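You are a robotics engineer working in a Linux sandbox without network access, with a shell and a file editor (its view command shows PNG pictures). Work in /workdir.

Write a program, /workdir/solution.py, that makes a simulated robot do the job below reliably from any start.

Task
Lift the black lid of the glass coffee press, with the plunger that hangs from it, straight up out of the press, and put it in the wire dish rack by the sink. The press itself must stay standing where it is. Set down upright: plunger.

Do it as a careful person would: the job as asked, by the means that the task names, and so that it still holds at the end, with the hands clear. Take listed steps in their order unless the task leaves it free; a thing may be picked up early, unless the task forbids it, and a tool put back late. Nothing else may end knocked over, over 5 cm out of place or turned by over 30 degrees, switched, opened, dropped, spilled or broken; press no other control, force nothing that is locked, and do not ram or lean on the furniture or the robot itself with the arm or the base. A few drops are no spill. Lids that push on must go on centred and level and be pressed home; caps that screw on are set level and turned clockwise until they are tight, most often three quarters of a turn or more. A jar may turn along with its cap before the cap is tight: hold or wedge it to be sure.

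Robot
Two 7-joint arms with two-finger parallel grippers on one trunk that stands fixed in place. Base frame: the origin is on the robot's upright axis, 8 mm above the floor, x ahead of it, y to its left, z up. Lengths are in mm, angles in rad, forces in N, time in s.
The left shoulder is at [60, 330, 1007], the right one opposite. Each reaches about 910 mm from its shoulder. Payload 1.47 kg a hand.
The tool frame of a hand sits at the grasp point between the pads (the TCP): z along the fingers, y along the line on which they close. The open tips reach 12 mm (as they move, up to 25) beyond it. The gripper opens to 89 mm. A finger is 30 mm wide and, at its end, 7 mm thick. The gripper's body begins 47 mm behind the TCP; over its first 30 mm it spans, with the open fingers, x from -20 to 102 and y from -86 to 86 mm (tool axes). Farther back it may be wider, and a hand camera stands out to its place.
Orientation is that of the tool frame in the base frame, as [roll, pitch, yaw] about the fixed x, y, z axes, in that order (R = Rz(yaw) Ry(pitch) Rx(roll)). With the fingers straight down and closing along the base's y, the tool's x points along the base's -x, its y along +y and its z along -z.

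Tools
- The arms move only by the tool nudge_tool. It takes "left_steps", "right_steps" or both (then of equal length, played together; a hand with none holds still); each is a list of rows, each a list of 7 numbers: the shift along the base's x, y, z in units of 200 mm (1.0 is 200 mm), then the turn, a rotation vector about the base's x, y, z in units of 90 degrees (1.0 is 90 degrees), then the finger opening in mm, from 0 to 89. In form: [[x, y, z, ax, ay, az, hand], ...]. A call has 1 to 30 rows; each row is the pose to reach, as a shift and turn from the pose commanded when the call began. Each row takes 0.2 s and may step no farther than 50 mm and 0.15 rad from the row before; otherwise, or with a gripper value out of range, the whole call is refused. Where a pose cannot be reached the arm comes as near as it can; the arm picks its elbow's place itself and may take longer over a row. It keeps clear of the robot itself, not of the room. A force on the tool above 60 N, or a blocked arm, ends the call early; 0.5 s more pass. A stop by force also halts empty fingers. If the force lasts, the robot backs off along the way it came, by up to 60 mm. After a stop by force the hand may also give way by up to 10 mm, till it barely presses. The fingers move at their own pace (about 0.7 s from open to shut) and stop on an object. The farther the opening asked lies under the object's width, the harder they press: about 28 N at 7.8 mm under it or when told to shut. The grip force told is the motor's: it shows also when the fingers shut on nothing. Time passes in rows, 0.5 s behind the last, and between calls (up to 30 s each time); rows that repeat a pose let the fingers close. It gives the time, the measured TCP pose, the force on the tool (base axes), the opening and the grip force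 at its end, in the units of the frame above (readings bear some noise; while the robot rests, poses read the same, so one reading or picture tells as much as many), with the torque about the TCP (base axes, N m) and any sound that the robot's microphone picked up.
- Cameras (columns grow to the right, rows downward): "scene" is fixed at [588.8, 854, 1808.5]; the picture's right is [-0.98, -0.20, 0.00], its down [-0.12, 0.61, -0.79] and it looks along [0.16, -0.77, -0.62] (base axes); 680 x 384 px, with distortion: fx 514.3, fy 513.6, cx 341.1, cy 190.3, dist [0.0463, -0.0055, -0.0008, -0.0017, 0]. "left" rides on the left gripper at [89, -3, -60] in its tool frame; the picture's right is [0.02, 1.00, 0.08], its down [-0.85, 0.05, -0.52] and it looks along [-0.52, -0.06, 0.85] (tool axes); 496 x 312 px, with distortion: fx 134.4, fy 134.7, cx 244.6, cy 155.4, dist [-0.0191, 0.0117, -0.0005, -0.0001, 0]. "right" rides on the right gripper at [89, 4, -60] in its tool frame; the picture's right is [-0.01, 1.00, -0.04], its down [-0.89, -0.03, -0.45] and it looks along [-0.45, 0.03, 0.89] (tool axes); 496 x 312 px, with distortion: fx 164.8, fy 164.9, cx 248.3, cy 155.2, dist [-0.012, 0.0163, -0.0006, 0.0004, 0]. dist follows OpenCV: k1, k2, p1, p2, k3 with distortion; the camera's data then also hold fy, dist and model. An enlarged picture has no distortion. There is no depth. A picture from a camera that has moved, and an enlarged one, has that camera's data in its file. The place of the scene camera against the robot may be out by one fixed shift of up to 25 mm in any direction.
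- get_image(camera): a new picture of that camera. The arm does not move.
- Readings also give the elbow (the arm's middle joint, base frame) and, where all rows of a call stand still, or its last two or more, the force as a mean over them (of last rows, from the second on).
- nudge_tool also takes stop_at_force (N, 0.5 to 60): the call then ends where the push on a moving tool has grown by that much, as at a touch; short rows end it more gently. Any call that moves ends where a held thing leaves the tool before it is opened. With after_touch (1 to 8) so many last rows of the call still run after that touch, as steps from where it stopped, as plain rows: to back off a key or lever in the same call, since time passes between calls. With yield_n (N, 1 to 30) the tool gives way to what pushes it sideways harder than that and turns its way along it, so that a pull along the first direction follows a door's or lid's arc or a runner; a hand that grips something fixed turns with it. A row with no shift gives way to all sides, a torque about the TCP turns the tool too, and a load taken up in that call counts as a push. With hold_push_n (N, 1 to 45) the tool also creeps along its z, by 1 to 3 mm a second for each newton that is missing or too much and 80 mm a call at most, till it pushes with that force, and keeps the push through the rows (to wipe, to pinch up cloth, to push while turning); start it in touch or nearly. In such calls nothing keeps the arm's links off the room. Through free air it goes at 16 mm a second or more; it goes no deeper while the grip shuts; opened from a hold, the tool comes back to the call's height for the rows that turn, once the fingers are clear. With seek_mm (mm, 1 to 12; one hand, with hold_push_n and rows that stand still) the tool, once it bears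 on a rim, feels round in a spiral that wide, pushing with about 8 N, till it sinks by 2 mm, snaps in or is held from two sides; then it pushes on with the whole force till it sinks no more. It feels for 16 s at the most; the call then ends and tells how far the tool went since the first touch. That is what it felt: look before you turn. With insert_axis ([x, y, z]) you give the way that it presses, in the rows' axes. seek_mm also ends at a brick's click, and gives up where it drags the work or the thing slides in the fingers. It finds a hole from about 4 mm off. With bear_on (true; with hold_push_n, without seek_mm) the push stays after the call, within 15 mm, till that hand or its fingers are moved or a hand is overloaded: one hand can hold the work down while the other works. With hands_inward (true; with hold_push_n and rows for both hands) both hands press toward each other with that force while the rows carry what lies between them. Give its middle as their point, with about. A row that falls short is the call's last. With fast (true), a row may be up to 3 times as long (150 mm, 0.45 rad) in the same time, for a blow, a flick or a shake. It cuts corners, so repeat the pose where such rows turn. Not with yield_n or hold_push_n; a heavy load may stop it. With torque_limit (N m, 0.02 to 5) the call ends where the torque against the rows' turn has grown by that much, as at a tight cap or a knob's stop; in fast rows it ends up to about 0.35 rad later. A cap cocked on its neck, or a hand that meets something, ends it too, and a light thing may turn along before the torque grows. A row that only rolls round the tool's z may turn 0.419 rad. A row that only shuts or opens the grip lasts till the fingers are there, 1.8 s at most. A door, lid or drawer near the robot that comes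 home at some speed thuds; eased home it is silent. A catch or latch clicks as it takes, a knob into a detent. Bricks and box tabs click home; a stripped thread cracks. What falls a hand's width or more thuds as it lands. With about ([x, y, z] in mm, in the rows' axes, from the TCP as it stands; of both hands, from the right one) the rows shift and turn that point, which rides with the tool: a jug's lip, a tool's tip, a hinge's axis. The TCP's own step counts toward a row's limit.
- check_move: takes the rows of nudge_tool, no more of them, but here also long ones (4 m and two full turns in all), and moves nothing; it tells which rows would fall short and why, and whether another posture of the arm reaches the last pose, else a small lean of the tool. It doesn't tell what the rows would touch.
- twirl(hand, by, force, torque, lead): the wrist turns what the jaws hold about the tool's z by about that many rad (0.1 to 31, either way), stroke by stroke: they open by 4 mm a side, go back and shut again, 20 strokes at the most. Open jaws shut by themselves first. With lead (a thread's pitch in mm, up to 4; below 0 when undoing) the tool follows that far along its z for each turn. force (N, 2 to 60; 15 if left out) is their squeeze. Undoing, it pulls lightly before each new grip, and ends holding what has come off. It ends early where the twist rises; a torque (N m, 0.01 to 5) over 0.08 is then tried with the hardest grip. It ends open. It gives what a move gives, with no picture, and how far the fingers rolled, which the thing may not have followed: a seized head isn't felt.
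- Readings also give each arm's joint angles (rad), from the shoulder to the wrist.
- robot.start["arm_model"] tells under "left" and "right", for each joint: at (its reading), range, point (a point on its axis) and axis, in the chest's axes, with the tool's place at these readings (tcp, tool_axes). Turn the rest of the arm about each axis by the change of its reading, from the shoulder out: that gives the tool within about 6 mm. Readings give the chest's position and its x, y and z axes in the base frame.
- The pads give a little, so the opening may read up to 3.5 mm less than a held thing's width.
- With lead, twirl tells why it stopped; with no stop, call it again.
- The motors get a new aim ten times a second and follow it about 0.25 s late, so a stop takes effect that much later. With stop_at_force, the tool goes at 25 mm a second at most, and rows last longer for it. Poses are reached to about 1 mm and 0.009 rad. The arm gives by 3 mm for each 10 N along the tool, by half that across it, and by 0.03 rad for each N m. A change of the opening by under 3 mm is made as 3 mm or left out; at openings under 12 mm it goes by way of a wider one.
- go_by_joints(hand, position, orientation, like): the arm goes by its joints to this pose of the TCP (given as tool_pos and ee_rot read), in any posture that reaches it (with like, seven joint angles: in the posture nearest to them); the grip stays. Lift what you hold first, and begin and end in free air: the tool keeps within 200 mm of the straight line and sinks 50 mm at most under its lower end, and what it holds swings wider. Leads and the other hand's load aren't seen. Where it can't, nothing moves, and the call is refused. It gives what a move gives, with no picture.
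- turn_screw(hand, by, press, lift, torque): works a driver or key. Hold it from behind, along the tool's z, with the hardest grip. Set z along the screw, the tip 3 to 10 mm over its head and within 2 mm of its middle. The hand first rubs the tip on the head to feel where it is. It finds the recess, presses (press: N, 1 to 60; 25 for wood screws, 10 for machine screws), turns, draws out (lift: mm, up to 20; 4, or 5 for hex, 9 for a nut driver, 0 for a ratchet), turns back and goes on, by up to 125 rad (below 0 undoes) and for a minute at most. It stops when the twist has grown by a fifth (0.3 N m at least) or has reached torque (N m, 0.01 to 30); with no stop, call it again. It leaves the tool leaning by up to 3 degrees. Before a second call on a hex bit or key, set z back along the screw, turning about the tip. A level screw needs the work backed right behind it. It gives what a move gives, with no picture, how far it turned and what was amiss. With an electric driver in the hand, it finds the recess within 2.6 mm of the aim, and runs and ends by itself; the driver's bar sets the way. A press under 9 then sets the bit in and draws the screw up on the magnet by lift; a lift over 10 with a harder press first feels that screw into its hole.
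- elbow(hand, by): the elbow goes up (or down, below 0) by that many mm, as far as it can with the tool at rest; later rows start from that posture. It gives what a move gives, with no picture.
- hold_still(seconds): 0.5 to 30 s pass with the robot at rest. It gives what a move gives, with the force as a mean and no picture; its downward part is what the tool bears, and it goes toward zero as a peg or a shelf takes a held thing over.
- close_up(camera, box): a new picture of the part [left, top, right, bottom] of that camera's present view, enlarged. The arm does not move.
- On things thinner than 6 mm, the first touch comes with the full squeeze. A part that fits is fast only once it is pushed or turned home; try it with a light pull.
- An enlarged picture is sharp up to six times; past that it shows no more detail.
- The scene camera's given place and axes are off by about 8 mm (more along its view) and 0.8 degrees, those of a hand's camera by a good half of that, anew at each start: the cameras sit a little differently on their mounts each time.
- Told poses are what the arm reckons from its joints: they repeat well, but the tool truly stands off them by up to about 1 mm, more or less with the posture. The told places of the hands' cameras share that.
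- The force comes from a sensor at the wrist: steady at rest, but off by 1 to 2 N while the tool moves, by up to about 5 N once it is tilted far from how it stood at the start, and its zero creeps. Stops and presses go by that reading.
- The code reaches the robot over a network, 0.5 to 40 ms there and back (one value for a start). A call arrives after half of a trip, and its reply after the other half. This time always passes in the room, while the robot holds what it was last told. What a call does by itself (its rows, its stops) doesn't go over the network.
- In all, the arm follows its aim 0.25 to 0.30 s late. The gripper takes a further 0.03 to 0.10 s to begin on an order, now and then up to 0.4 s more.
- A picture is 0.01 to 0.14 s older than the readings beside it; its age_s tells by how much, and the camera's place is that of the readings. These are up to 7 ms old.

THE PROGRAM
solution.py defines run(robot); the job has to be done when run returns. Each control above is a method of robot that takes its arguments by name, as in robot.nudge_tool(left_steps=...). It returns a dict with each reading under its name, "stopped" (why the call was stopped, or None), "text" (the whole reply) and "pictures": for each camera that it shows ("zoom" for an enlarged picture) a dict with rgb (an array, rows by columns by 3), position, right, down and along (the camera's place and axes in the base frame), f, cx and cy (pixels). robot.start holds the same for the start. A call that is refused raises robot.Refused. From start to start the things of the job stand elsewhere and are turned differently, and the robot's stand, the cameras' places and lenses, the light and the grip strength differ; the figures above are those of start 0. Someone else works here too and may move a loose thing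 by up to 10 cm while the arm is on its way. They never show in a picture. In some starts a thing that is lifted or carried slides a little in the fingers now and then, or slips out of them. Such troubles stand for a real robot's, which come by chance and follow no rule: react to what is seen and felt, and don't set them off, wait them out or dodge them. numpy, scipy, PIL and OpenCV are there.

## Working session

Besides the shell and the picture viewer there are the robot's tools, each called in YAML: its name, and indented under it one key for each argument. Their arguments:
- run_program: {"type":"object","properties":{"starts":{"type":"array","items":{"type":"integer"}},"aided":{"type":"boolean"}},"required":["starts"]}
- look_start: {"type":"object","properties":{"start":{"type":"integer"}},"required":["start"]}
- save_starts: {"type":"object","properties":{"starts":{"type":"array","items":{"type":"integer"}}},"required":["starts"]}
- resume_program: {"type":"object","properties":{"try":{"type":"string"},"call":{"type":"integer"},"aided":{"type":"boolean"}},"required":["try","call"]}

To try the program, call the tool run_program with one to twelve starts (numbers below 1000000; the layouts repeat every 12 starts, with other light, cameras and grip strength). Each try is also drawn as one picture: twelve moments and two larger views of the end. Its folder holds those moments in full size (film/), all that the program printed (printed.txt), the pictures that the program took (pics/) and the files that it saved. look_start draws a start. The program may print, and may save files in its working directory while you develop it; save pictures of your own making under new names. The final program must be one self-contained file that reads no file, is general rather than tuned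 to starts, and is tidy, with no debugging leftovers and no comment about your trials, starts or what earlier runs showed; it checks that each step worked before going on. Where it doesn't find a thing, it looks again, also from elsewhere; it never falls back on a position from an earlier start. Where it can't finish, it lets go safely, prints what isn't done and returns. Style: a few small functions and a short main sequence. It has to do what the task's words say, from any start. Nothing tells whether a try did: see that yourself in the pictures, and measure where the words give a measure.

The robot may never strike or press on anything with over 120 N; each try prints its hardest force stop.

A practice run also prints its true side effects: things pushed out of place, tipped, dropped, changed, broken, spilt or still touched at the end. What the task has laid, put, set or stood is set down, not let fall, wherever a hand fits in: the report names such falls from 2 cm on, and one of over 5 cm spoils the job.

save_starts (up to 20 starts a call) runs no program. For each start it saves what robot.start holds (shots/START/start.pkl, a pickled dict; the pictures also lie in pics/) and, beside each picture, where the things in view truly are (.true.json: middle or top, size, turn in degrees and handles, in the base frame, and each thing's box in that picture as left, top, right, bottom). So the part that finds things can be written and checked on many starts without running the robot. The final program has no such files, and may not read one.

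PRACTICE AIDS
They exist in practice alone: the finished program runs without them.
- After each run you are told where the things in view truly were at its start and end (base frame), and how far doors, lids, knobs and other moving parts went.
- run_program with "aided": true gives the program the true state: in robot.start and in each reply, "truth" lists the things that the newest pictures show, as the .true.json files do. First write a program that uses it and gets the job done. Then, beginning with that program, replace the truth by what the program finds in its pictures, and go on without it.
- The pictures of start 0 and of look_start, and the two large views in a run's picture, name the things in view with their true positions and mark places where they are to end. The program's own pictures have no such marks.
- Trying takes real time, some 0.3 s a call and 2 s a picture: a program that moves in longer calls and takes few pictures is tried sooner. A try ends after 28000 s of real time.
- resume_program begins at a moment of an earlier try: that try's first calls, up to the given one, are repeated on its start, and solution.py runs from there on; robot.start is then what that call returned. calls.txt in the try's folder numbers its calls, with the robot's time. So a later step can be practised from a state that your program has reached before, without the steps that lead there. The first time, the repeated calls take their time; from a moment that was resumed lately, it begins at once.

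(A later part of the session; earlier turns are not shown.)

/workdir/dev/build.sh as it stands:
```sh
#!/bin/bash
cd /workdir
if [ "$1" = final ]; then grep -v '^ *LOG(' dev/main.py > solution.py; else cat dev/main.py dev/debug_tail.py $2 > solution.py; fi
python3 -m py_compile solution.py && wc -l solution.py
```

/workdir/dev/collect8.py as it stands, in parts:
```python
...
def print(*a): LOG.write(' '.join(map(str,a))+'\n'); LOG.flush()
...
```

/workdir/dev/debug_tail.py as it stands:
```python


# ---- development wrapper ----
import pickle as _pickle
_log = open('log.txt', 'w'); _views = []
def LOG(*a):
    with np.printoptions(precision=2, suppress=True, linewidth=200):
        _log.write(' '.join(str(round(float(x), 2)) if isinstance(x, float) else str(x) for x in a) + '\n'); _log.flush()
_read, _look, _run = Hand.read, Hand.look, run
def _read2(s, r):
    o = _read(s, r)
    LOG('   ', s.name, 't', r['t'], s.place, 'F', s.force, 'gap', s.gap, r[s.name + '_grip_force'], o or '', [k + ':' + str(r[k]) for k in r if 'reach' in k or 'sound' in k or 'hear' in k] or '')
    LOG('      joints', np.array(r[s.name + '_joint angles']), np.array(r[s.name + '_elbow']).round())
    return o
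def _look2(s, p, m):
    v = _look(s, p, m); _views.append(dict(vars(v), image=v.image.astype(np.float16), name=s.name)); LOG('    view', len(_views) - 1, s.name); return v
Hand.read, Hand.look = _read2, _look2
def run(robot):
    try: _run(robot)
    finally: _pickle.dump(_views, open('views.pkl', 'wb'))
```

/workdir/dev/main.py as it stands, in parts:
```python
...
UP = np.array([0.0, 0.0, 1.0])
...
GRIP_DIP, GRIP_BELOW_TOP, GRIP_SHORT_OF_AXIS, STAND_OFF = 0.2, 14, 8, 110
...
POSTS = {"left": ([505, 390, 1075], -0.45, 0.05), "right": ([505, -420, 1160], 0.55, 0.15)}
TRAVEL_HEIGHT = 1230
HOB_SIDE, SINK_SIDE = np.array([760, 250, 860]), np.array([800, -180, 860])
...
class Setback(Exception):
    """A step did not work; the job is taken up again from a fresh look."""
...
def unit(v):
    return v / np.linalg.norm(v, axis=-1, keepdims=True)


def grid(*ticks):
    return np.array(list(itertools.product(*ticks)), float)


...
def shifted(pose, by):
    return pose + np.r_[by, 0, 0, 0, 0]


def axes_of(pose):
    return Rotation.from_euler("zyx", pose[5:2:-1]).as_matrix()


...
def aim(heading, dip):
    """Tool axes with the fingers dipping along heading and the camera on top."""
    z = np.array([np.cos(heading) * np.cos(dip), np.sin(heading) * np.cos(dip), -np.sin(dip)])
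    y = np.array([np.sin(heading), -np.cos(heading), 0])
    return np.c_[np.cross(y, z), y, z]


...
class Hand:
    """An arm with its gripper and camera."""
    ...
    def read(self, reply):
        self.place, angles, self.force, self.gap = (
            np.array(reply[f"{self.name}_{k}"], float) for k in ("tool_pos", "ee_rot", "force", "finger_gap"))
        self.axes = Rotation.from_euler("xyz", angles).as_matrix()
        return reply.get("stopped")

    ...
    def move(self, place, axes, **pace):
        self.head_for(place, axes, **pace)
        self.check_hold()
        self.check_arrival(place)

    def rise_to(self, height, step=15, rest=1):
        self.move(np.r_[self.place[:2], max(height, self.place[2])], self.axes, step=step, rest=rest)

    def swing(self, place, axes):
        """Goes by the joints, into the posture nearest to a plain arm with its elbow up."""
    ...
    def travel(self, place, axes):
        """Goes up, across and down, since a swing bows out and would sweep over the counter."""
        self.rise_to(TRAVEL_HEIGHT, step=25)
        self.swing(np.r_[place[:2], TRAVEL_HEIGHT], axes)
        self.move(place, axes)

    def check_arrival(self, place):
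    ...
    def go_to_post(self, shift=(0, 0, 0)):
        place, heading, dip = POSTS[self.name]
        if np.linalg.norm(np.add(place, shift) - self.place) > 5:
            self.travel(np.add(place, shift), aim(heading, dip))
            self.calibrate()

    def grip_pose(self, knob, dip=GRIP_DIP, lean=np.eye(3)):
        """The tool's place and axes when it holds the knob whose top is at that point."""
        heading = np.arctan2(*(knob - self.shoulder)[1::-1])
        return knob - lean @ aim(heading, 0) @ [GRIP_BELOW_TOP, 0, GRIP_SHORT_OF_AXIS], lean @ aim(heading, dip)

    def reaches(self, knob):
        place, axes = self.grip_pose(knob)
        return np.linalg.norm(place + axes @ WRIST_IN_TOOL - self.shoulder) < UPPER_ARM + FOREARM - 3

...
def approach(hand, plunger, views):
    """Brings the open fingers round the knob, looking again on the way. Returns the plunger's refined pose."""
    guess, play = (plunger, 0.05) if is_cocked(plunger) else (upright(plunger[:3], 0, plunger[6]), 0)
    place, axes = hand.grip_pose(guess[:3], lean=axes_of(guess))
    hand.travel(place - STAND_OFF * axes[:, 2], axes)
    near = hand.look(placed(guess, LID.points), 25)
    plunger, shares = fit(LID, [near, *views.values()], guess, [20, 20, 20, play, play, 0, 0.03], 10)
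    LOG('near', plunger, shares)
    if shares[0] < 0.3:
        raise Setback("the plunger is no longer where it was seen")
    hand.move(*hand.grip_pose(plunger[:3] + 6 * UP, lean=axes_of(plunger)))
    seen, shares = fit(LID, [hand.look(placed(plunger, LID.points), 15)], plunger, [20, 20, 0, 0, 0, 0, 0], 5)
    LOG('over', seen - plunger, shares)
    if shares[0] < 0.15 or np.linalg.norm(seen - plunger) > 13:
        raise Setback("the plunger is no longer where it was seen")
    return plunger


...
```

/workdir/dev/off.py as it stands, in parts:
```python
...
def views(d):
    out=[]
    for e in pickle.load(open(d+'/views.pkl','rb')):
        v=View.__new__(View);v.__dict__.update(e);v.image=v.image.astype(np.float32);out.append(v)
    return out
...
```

```bash
cd /workdir && python3 - <<'E'
s=open('dev/main.py').read()
a="""    place, axes = hand.grip_pose(guess[:3], lean=axes_of(guess))
    hand.travel("""
b="""    place, axes = hand.grip_pose(guess[:3] + GRIP_BELOW_TOP * UP, lean=axes_of(guess))
    hand.travel("""
assert a in s
open('dev/main.py','w').write(s.replace(a,b))
E
cat > dev/inj2.py <<'E'


_transfer, _done = transfer, []
def transfer(hands, rack, plunger, views, press):
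    if not _done:
        _done.append(1)
        rng = np.random.default_rng(int(plunger[0] * 1000))
        d = [rng.uniform(20, 100) * unit(np.r_[rng.normal(size=2), 0]) for _ in range(2)]
        if rng.random() < 0.5:
            print('press believed off by', d[0].round())
            for v in views.values(): v.eye = v.eye + d[0]; v.tool = v.tool + d[0]
            plunger = press = shifted(plunger, d[0])
        else:
            t = rng.uniform(-0.3, 0.3)
            print('rack believed off by', d[1].round(), round(t, 2))
            rack = shifted(rack, d[1]) + [0, 0, 0, 0, 0, t, 0]
    return _transfer(hands, rack, plunger, views, press)
E
dev/build.sh dbg dev/inj2.py
```

```text
720 solution.py
```

run_program:
  starts: [24,25,26,27,28,29,30,31]
  aided: true

```text
start 24: the program ran to its end; ended at 69 s after 55 calls; force stops 0; side effects: none; picture: runs/027_start24/film.png
truly, at the start (base frame, mm): plunger middle [749.0, 195.0, 977.0], turned -99.0 degrees; dish rack middle [869.0, -185.0, 905.0], turned -13.0 degrees; coffee press middle [745.0, 170.0, 943.0], turned -99.0 degrees
truly, at the end (base frame, mm): plunger middle [823.0, -239.0, 969.0], turned -130.0 degrees; dish rack middle [869.0, -185.0, 905.0], turned -13.0 degrees; coffee press middle [745.0, 170.0, 943.0], turned -99.0 degrees; cooker back left knob middle [551.0, 416.0, 799.0], turned to 180.0 degrees (shut 180.0, open 0.0); cooker back right knob middle [554.0, 324.0, 799.0], turned to 180.0 degrees (shut 180.0, open 0.0); cooker front left knob middle [548.0, 507.0, 799.0], turned to 180.0 degrees (shut 180.0, open 0.0); cooker front right knob middle [557.0, 233.0, 799.0], turned to 180.0 degrees (shut 180.0, open 0.0); cooker oven dial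 middle [560.0, 142.0, 799.0], turned to 0.0 degrees (shut 0.0, open 260.0)
truly, parts that move: cooker back left knob turns from 180 (shut) to 0 (open) degrees: 180 at the start, 180 to 180 on the way, 180 at the end; cooker back right knob turns from 180 (shut) to 0 (open) degrees: 180 at the start, 180 to 180 on the way, 180 at the end; cooker front left knob turns from 180 (shut) to 0 (open) degrees: 180 at the start, 180 to 180 on the way, 180 at the end; cooker front right knob turns from 180 (shut) to 0 (open) degrees: 180 at the start, 180 to 180 on the way, 180 at the end; cooker oven dial turns from 0 (shut) to 260 (open) degrees: 0 at the start, 0 to 0 on the way, 0 at the end; galley sink tap spout turns from 0 (shut) to 60 (open) degrees: 0 at the start, 0 to 0 on the way, 0 at the end
rack believed off by [ -4. -47.   0.] 0.08
The plunger stands upright in the dish rack.
Done.

start 25: the program ran to its end; ended at 74 s after 55 calls; force stops 0; side effects: none; picture: runs/027_start25/film.png
truly, at the start (base frame, mm): plunger middle [726.0, 233.0, 984.0], turned -105.0 degrees; dish rack middle [871.0, -155.0, 907.0], turned 26.0 degrees; coffee press middle [719.0, 208.0, 948.0], turned -105.0 degrees
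truly, at the end (base frame, mm): plunger middle [865.0, -230.0, 974.0], turned -144.0 degrees; dish rack middle [871.0, -155.0, 907.0], turned 26.0 degrees; coffee press middle [719.0, 208.0, 948.0], turned -105.0 degrees; cooker back left knob middle [536.0, 433.0, 801.0], turned to 180.0 degrees (shut 180.0, open 0.0); cooker back right knob middle [543.0, 342.0, 801.0], turned to 180.0 degrees (shut 180.0, open 0.0); cooker front left knob middle [530.0, 524.0, 801.0], turned to 180.0 degrees (shut 180.0, open 0.0); cooker front right knob middle [549.0, 251.0, 801.0], turned to 180.0 degrees (shut 180.0, open 0.0); cooker oven dial middle [555.0, 160.0, 801.0], turned to -0.0 degrees (shut 0.0, open 260.0)
truly, parts that move: cooker back left knob turns from 180 (shut) to 0 (open) degrees: 180 at the start, 180 to 180 on the way, 180 at the end; cooker back right knob turns from 180 (shut) to 0 (open) degrees: 180 at the start, 180 to 180 on the way, 180 at the end; cooker front left knob turns from 180 (shut) to 0 (open) degrees: 180 at the start, 180 to 180 on the way, 180 at the end; cooker front right knob turns from 180 (shut) to 0 (open) degrees: 180 at the start, 180 to 180 on the way, 180 at the end; cooker oven dial turns from 0 (shut) to 260 (open) degrees: -0 at the start, -0 to -0 on the way, -0 at the end; galley sink tap spout turns from 0 (shut) to 60 (open) degrees: 0 at the start, 0 to 0 on the way, 0 at the end
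rack believed off by [ 60. -53.   0.] 0.01
The plunger stands upright in the dish rack.
Done.

start 26: the program ran to its end; ended at 89 s after 71 calls; force stops 0; side effects: none; picture: runs/027_start26/film.png
truly, at the start (base frame, mm): plunger middle [737.0, 179.0, 983.0], turned -106.0 degrees; dish rack middle [862.0, -180.0, 908.0], turned 1.0 degrees; coffee press middle [730.0, 154.0, 948.0], turned -106.0 degrees; cooker oven dial middle [546.0, 142.0, 802.0], turned to -0.0 degrees (shut 0.0, open 260.0); cooker front right knob middle [544.0, 233.0, 802.0], turned to 180.0 degrees (shut 180.0, open 0.0)
truly, at the end (base frame, mm): plunger middle [823.0, -254.0, 974.0], turned -137.0 degrees; dish rack middle [862.0, -180.0, 908.0], turned 1.0 degrees; coffee press middle [730.0, 154.0, 948.0], turned -106.0 degrees; cooker back left knob middle [540.0, 416.0, 802.0], turned to 180.0 degrees (shut 180.0, open 0.0); cooker back right knob middle [542.0, 324.0, 802.0], turned to 180.0 degrees (shut 180.0, open 0.0); cooker front left knob middle [539.0, 507.0, 802.0], turned to 180.0 degrees (shut 180.0, open 0.0); cooker front right knob middle [544.0, 233.0, 802.0], turned to 180.0 degrees (shut 180.0, open 0.0); cooker oven dial middle [546.0, 142.0, 802.0], turned to -0.0 degrees (shut 0.0, open 260.0)
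truly, parts that move: cooker oven dial turns from 0 (shut) to 260 (open) degrees: -0 at the start, -0 to -0 on the way, -0 at the end; cooker front right knob turns from 180 (shut) to 0 (open) degrees: 180 at the start, 180 to 180 on the way, 180 at the end; cooker back left knob turns from 180 (shut) to 0 (open) degrees: 180 at the start, 180 to 180 on the way, 180 at the end; cooker back right knob turns from 180 (shut) to 0 (open) degrees: 180 at the start, 180 to 180 on the way, 180 at the end; cooker front left knob turns from 180 (shut) to 0 (open) degrees: 180 at the start, 180 to 180 on the way, 180 at the end; galley sink tap spout turns from 0 (shut) to 60 (open) degrees: 0 at the start, 0 to 0 on the way, 0 at the end
press believed off by [60. 41.  0.]
Starting over: the plunger is no longer where it was seen.
The plunger stands upright in the dish rack.
Done.

start 27: the program ran to its end; ended at 93 s after 71 calls; force stops 0; side effects: none; picture: runs/027_start27/film.png
truly, at the start (base frame, mm): plunger middle [739.0, 307.0, 987.0], turned -100.0 degrees; dish rack middle [887.0, -81.0, 911.0], turned 97.0 degrees; coffee press middle [735.0, 282.0, 951.0], turned -100.0 degrees
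truly, at the end (base frame, mm): plunger middle [817.0, 31.0, 978.0], turned -120.0 degrees; dish rack middle [887.0, -81.0, 911.0], turned 97.0 degrees; coffee press middle [735.0, 282.0, 951.0], turned -100.0 degrees; cooker back right knob middle [537.0, 424.0, 805.0], turned to 180.0 degrees (shut 180.0, open 0.0); cooker front right knob middle [546.0, 333.0, 805.0], turned to 180.0 degrees (shut 180.0, open 0.0); cooker back left knob middle [527.0, 514.0, 805.0], turned to 180.0 degrees (shut 180.0, open 0.0); cooker oven dial middle [555.0, 242.0, 805.0], turned to -0.0 degrees (shut 0.0, open 260.0); cooker front left knob middle [518.0, 605.0, 805.0], turned to 180.0 degrees (shut 180.0, open 0.0)
truly, parts that move: cooker back right knob turns from 180 (shut) to 0 (open) degrees: 180 at the start, 180 to 180 on the way, 180 at the end; cooker front right knob turns from 180 (shut) to 0 (open) degrees: 180 at the start, 180 to 180 on the way, 180 at the end; cooker back left knob turns from 180 (shut) to 0 (open) degrees: 180 at the start, 180 to 180 on the way, 180 at the end; cooker oven dial turns from 0 (shut) to 260 (open) degrees: -0 at the start, -0 to -0 on the way, -0 at the end; cooker front left knob turns from 180 (shut) to 0 (open) degrees: 180 at the start, 180 to 180 on the way, 180 at the end
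press believed off by [ 68. -70.   0.]
Starting over: the plunger is no longer where it was seen.
The plunger stands upright in the dish rack.
Done.

start 28: the program ran to its end; ended at 72 s after 55 calls; force stops 0; side effects: none; picture: runs/027_start28/film.png
truly, at the start (base frame, mm): plunger middle [739.0, 218.0, 1001.0], turned -90.0 degrees; dish rack middle [816.0, -192.0, 920.0], turned -174.0 degrees; coffee press middle [739.0, 191.0, 964.0], turned -90.0 degrees; cooker oven dial middle [543.0, 147.0, 814.0], turned to -0.0 degrees (shut 0.0, open 260.0); cooker front right knob middle [543.0, 239.0, 814.0], turned to 180.0 degrees (shut 180.0, open 0.0)
truly, at the end (base frame, mm): plunger middle [779.0, -125.0, 991.0], turned -112.0 degrees; dish rack middle [816.0, -192.0, 920.0], turned -174.0 degrees; coffee press middle [739.0, 191.0, 964.0], turned -90.0 degrees; cooker back left knob middle [542.0, 421.0, 814.0], turned to 180.0 degrees (shut 180.0, open 0.0); cooker back right knob middle [542.0, 330.0, 814.0], turned to 180.0 degrees (shut 180.0, open 0.0); cooker front left knob middle [542.0, 512.0, 814.0], turned to 180.0 degrees (shut 180.0, open 0.0); cooker front right knob middle [543.0, 239.0, 814.0], turned to 180.0 degrees (shut 180.0, open 0.0); cooker oven dial middle [543.0, 147.0, 814.0], turned to -0.0 degrees (shut 0.0, open 260.0)
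truly, parts that move: cooker oven dial turns from 0 (shut) to 260 (open) degrees: -0 at the start, -0 to -0 on the way, -0 at the end; cooker front right knob turns from 180 (shut) to 0 (open) degrees: 180 at the start, 180 to 180 on the way, 180 at the end; cooker back left knob turns from 180 (shut) to 0 (open) degrees: 180 at the start, 180 to 180 on the way, 180 at the end; cooker back right knob turns from 180 (shut) to 0 (open) degrees: 180 at the start, 180 to 180 on the way, 180 at the end; cooker front left knob turns from 180 (shut) to 0 (open) degrees: 180 at the start, 180 to 180 on the way, 180 at the end
rack believed off by [12. 60.  0.] 0.14
The plunger stands upright in the dish rack.
Done.

start 29: the program ran to its end; ended at 85 s after 69 calls; force stops 0; side effects: none; picture: runs/027_start29/film.png
truly, at the start (base frame, mm): plunger middle [758.0, 256.0, 983.0], turned -81.0 degrees; dish rack middle [895.0, -201.0, 909.0], turned 107.0 degrees; coffee press middle [762.0, 231.0, 948.0], turned -81.0 degrees
truly, at the end (base frame, mm): plunger middle [815.0, -98.0, 974.0], turned -104.0 degrees; dish rack middle [895.0, -201.0, 909.0], turned 107.0 degrees; coffee press middle [762.0, 231.0, 948.0], turned -81.0 degrees; cooker back right knob middle [567.0, 349.0, 803.0], turned to 180.0 degrees (shut 180.0, open 0.0); cooker back left knob middle [562.0, 440.0, 803.0], turned to 180.0 degrees (shut 180.0, open 0.0); cooker front right knob middle [572.0, 257.0, 803.0], turned to 180.0 degrees (shut 180.0, open 0.0); cooker front left knob middle [557.0, 531.0, 803.0], turned to 180.0 degrees (shut 180.0, open 0.0); cooker oven dial middle [577.0, 166.0, 803.0], turned to -0.0 degrees (shut 0.0, open 260.0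)
truly, parts that move: cooker back right knob turns from 180 (shut) to 0 (open) degrees: 180 at the start, 180 to 180 on the way, 180 at the end; cooker back left knob turns from 180 (shut) to 0 (open) degrees: 180 at the start, 180 to 180 on the way, 180 at the end; cooker front right knob turns from 180 (shut) to 0 (open) degrees: 180 at the start, 180 to 180 on the way, 180 at the end; cooker front left knob turns from 180 (shut) to 0 (open) degrees: 180 at the start, 180 to 180 on the way, 180 at the end; cooker oven dial turns from 0 (shut) to 260 (open) degrees: -0 at the start, -0 to -0 on the way, -0 at the end
press believed off by [25. 40.  0.]
Starting over: it found no way there; nothing moved.
The plunger stands upright in the dish rack.
Done.

start 30: the program ran to its end; ended at 92 s after 71 calls; force stops 0; side effects: none; picture: runs/027_start30/film.png
truly, at the start (base frame, mm): plunger middle [689.0, 256.0, 989.0], turned -93.0 degrees; dish rack middle [787.0, -179.0, 913.0], turned 22.0 degrees; coffee press middle [688.0, 230.0, 953.0], turned -93.0 degrees
truly, at the end (base frame, mm): plunger middle [720.0, -271.0, 980.0], turned -127.0 degrees; dish rack middle [787.0, -179.0, 913.0], turned 22.0 degrees; coffee press middle [688.0, 230.0, 954.0], turned -93.0 degrees; cooker back right knob middle [507.0, 368.0, 807.0], turned to 180.0 degrees (shut 180.0, open 0.0); cooker back left knob middle [507.0, 459.0, 807.0], turned to 180.0 degrees (shut 180.0, open 0.0); cooker front right knob middle [507.0, 277.0, 807.0], turned to 180.0 degrees (shut 180.0, open 0.0); cooker front left knob middle [508.0, 550.0, 807.0], turned to 180.0 degrees (shut 180.0, open 0.0); cooker oven dial middle [506.0, 185.0,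 807.0], turned to -0.0 degrees (shut 0.0, open 260.0)
truly, parts that move: cooker back right knob turns from 180 (shut) to 0 (open) degrees: 180 at the start, 180 to 180 on the way, 180 at the end; cooker back left knob turns from 180 (shut) to 0 (open) degrees: 180 at the start, 180 to 180 on the way, 180 at the end; cooker front right knob turns from 180 (shut) to 0 (open) degrees: 180 at the start, 180 to 180 on the way, 180 at the end; cooker front left knob turns from 180 (shut) to 0 (open) degrees: 180 at the start, 180 to 180 on the way, 180 at the end; cooker oven dial turns from 0 (shut) to 260 (open) degrees: -0 at the start, -0 to -0 on the way, -0 at the end; galley sink tap spout turns from 0 (shut) to 60 (open) degrees: 0 at the start, 0 to 0 on the way, 0 at the end
press believed off by [62. 61.  0.]
Starting over: the plunger is no longer where it was seen.
The plunger stands upright in the dish rack.
Done.

start 31: the program ran to its end; ended at 98 s after 83 calls; force stops 0; side effects: none; picture: runs/027_start31/film.png
truly, at the start (base frame, mm): plunger middle [732.0, 176.0, 988.0], turned -86.0 degrees; dish rack middle [765.0, -210.0, 916.0], turned 91.0 degrees; coffee press middle [733.0, 151.0, 954.0], turned -86.0 degrees
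truly, at the end (base frame, mm): plunger middle [850.0, -200.0, 980.0], turned -114.0 degrees; dish rack middle [765.0, -210.0, 916.0], turned 91.0 degrees; coffee press middle [734.0, 151.0, 954.0], turned -86.0 degrees; cooker back left knob middle [561.0, 415.0, 810.0], turned to 180.0 degrees (shut 180.0, open 0.0); cooker back right knob middle [558.0, 323.0, 810.0], turned to 180.0 degrees (shut 180.0, open 0.0); cooker front left knob middle [565.0, 506.0, 810.0], turned to 180.0 degrees (shut 180.0, open 0.0); cooker front right knob middle [555.0, 232.0, 810.0], turned to 180.0 degrees (shut 180.0, open 0.0); cooker oven dial middle [551.0, 141.0, 810.0], turned to 0.0 degrees (shut 0.0, open 260.0)
truly, parts that move: cooker back left knob turns from 180 (shut) to 0 (open) degrees: 180 at the start, 180 to 180 on the way, 180 at the end; cooker back right knob turns from 180 (shut) to 0 (open) degrees: 180 at the start, 180 to 180 on the way, 180 at the end; cooker front left knob turns from 180 (shut) to 0 (open) degrees: 180 at the start, 180 to 180 on the way, 180 at the end; cooker front right knob turns from 180 (shut) to 0 (open) degrees: 180 at the start, 180 to 180 on the way, 180 at the end; cooker oven dial turns from 0 (shut) to 260 (open) degrees: 0 at the start, 0 to 0 on the way, 0 at the end
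rack believed off by [77. 42.  0.] -0.01
The plunger stands upright in the dish rack.
Done.
```

```bash
cd /workdir && cat > dev/inj3.py <<'E'


def run(robot):
    hands = Hand(robot, "left"), Hand(robot, "right")
    for h in hands[::-1]: h.go_to_post()
    rng = np.random.default_rng(int(hands[0].eye[0] * 1000))
    def joints(r, h): return np.array(r[h.name + '_joint angles'])
    _g = robot.go_by_joints
    last = {}
    for h in hands:
        pl, hd, dp = POSTS[h.name]
        post = np.r_[pl[:2], TRAVEL_HEIGHT], aim(hd, dp)
        h.rise_to(TRAVEL_HEIGHT)
        out = []
        for k in grid(range(630, 831, 50), range(100, 381, 70), [1090]):
            k = k + np.r_[rng.uniform(-20, 20, 2), 0]
            if not h.reaches(k + 175 * UP): continue
            p, a = h.grip_pose(k)
            p = np.r_[(p - STAND_OFF * a[:, 2])[:2], TRAVEL_HEIGHT]
            tag = ''
            for name, (P, A) in (('to', (p, a)), ('back', post)):
                for way in ('direct', 'again', 'up40', 'mid'):
                    try:
                        if way == 'up40': h.swing(P + 40 * UP, A); h.move(P, A)
                        elif way == 'mid': h.swing((P + h.place) / 2, A); h.swing(P, A)
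                        else: h.swing(P, A)
                        LOG('probe', h.name, name, k, way)
                        if way != 'direct': tag += f' {name}:{way}'
                        break
                    except (robot.Refused, Setback) as e:
                        pass
                else: tag += f' {name}:none'
            out.append(f'{k[:2].round().astype(int).tolist()}{tag}' if tag else '.')
        print(h.name, *out)
        h.go_to_post()
E
dev/build.sh dbg dev/inj3.py
```

```text
738 solution.py
```

run_program:
  starts: [29,30]
  aided: true

```text
start 29: the program ran to its end; ended at 242 s after 94 calls; force stops 0; side effects: none; picture: runs/028_start29/film.png
truly, at the start (base frame, mm): plunger middle [758.0, 256.0, 983.0], turned -81.0 degrees; dish rack middle [895.0, -201.0, 909.0], turned 107.0 degrees; coffee press middle [762.0, 231.0, 948.0], turned -81.0 degrees
truly, at the end (base frame, mm): plunger middle [758.0, 256.0, 983.0], turned -81.0 degrees; dish rack middle [895.0, -201.0, 909.0], turned 107.0 degrees; coffee press middle [762.0, 231.0, 948.0], turned -81.0 degrees; cooker back right knob middle [567.0, 349.0, 803.0], turned to 180.0 degrees (shut 180.0, open 0.0); cooker back left knob middle [562.0, 440.0, 803.0], turned to 180.0 degrees (shut 180.0, open 0.0); cooker front right knob middle [572.0, 257.0, 803.0], turned to 180.0 degrees (shut 180.0, open 0.0); cooker front left knob middle [557.0, 531.0, 803.0], turned to 180.0 degrees (shut 180.0, open 0.0); cooker oven dial middle [577.0, 166.0, 803.0], turned to -0.0 degrees (shut 0.0, open 260.0)
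truly, parts that move: cooker back right knob turns from 180 (shut) to 0 (open) degrees: 180 at the start, 180 to 180 on the way, 180 at the end; cooker back left knob turns from 180 (shut) to 0 (open) degrees: 180 at the start, 180 to 180 on the way, 180 at the end; cooker front right knob turns from 180 (shut) to 0 (open) degrees: 180 at the start, 180 to 180 on the way, 180 at the end; cooker front left knob turns from 180 (shut) to 0 (open) degrees: 180 at the start, 180 to 180 on the way, 180 at the end; cooker oven dial turns from 0 (shut) to 260 (open) degrees: -0 at the start, -0 to -0 on the way, -0 at the end
left . . . . . . . . . . . . . . . . . . . . . . . . .
right . . . . . . . . . . . .

start 30: the program ran to its end; ended at 234 s after 93 calls; force stops 0; side effects: none; picture: runs/028_start30/film.png
truly, at the start (base frame, mm): plunger middle [689.0, 256.0, 989.0], turned -93.0 degrees; dish rack middle [787.0, -179.0, 913.0], turned 22.0 degrees; coffee press middle [688.0, 230.0, 953.0], turned -93.0 degrees
truly, at the end (base frame, mm): plunger middle [689.0, 256.0, 989.0], turned -93.0 degrees; dish rack middle [787.0, -179.0, 913.0], turned 22.0 degrees; coffee press middle [688.0, 230.0, 953.0], turned -93.0 degrees; cooker back right knob middle [507.0, 368.0, 807.0], turned to 180.0 degrees (shut 180.0, open 0.0); cooker back left knob middle [507.0, 459.0, 807.0], turned to 180.0 degrees (shut 180.0, open 0.0); cooker front right knob middle [507.0, 277.0, 807.0], turned to 180.0 degrees (shut 180.0, open 0.0); cooker front left knob middle [508.0, 550.0, 807.0], turned to 180.0 degrees (shut 180.0, open 0.0); cooker oven dial middle [506.0, 185.0, 807.0], turned to -0.0 degrees (shut 0.0, open 260.0)
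truly, parts that move: cooker back right knob turns from 180 (shut) to 0 (open) degrees: 180 at the start, 180 to 180 on the way, 180 at the end; cooker back left knob turns from 180 (shut) to 0 (open) degrees: 180 at the start, 180 to 180 on the way, 180 at the end; cooker front right knob turns from 180 (shut) to 0 (open) degrees: 180 at the start, 180 to 180 on the way, 180 at the end; cooker front left knob turns from 180 (shut) to 0 (open) degrees: 180 at the start, 180 to 180 on the way, 180 at the end; cooker oven dial turns from 0 (shut) to 260 (open) degrees: -0 at the start, -0 to -0 on the way, -0 at the end
left . . . . . . . . . . . . . . . . . [768, 233] back:again . . . . . . .
right . . . . . . . . . . .
```

```bash
cd /workdir && python3 - <<'E'
import re,glob,numpy as np
np.set_printoptions(precision=2,suppress=True,linewidth=200)
R={}
for d in glob.glob('runs/028_*'):
    t0=0
    for l in open(d+'/log.txt'):
        w=l.split();n=[float(x) for x in re.findall(r'-?\d+\.?\d*',l)]
        if len(w)>1 and w[1]=='t': dt=n[0]-t0;t0=n[0]
        if w[0]=='joints': j=n
        if w[0]=='probe': R.setdefault((w[1],w[2]),[]).append(np.r_[dt,j,n[:2]])
for k,v in R.items():
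    v=np.array(v);print(k,len(v));print(' min',v.min(0));print(' max',v.max(0))
    m=np.median(v,0)
    for r in v:
        if np.abs(r-m)[[3,5,7]].max()>0.8 or r[0]>6: print('   odd',r)
E
```

```text
('left', 'to') 50
 min [   2.7    -0.11   -0.78   -0.16    1.86   -0.03   -0.32   -0.18 -108.    303.   1252.    610.29   95.51]
 max [   3.9     0.48    0.17    0.25    2.71    0.19   -0.16    0.03  158.    368.   1305.    841.65  394.15]
('left', 'back') 50
 min [   2.6    -0.84   -0.68    0.23    2.47    1.77    1.13   -1.82  -28.    215.   1268.    610.29   95.51]
 max [   3.9    -0.83   -0.67    0.24    2.48    1.78    1.15   -1.81  -25.    218.   1269.    841.65  394.15]
('right', 'to') 23
 min [   2.5     0.45   -0.22   -0.13    1.59   -0.02   -0.32   -0.29   50.   -337.   1262.    613.86   81.37]
 max [   3.4     0.85    0.37    0.17    2.3     0.28   -0.18    0.02  178.   -217.   1305.    792.96  312.39]
('right', 'back') 23
 min [   2.3     0.35   -0.75   -0.66    2.36    1.08    0.63   -1.62  -88.   -419.   1250.    613.86   81.37]
 max [   3.4     0.36   -0.74   -0.65    2.37    1.09    0.64   -1.61  -86.   -418.   1251.    792.96  312.39]
```

```bash
cd /workdir && python3 - <<'E'
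s=open('dev/main.py').read()
def rep(a,b):
    global s
    assert s.count(a)==1,a
    s=s.replace(a,b)
rep("TRAVEL_HEIGHT = 1230","TRAVEL_HEIGHTS = range(1230, 1271, 10)")
rep('''        self.rise_to(TRAVEL_HEIGHT, step=25)
        self.swing(np.r_[place[:2], TRAVEL_HEIGHT], axes)
        self.move(place, axes)
''','''        for height in TRAVEL_HEIGHTS:
            self.rise_to(height, step=25)
            try:
                self.swing(np.r_[place[:2], height], axes)
            except self.robot.Refused:
                continue
            return self.move(place, axes)
        raise Setback(f"the {self.name} arm found no way to where it was sent")
''')
open('dev/main.py','w').write(s)
E
dev/build.sh
```

```text
708 solution.py
```

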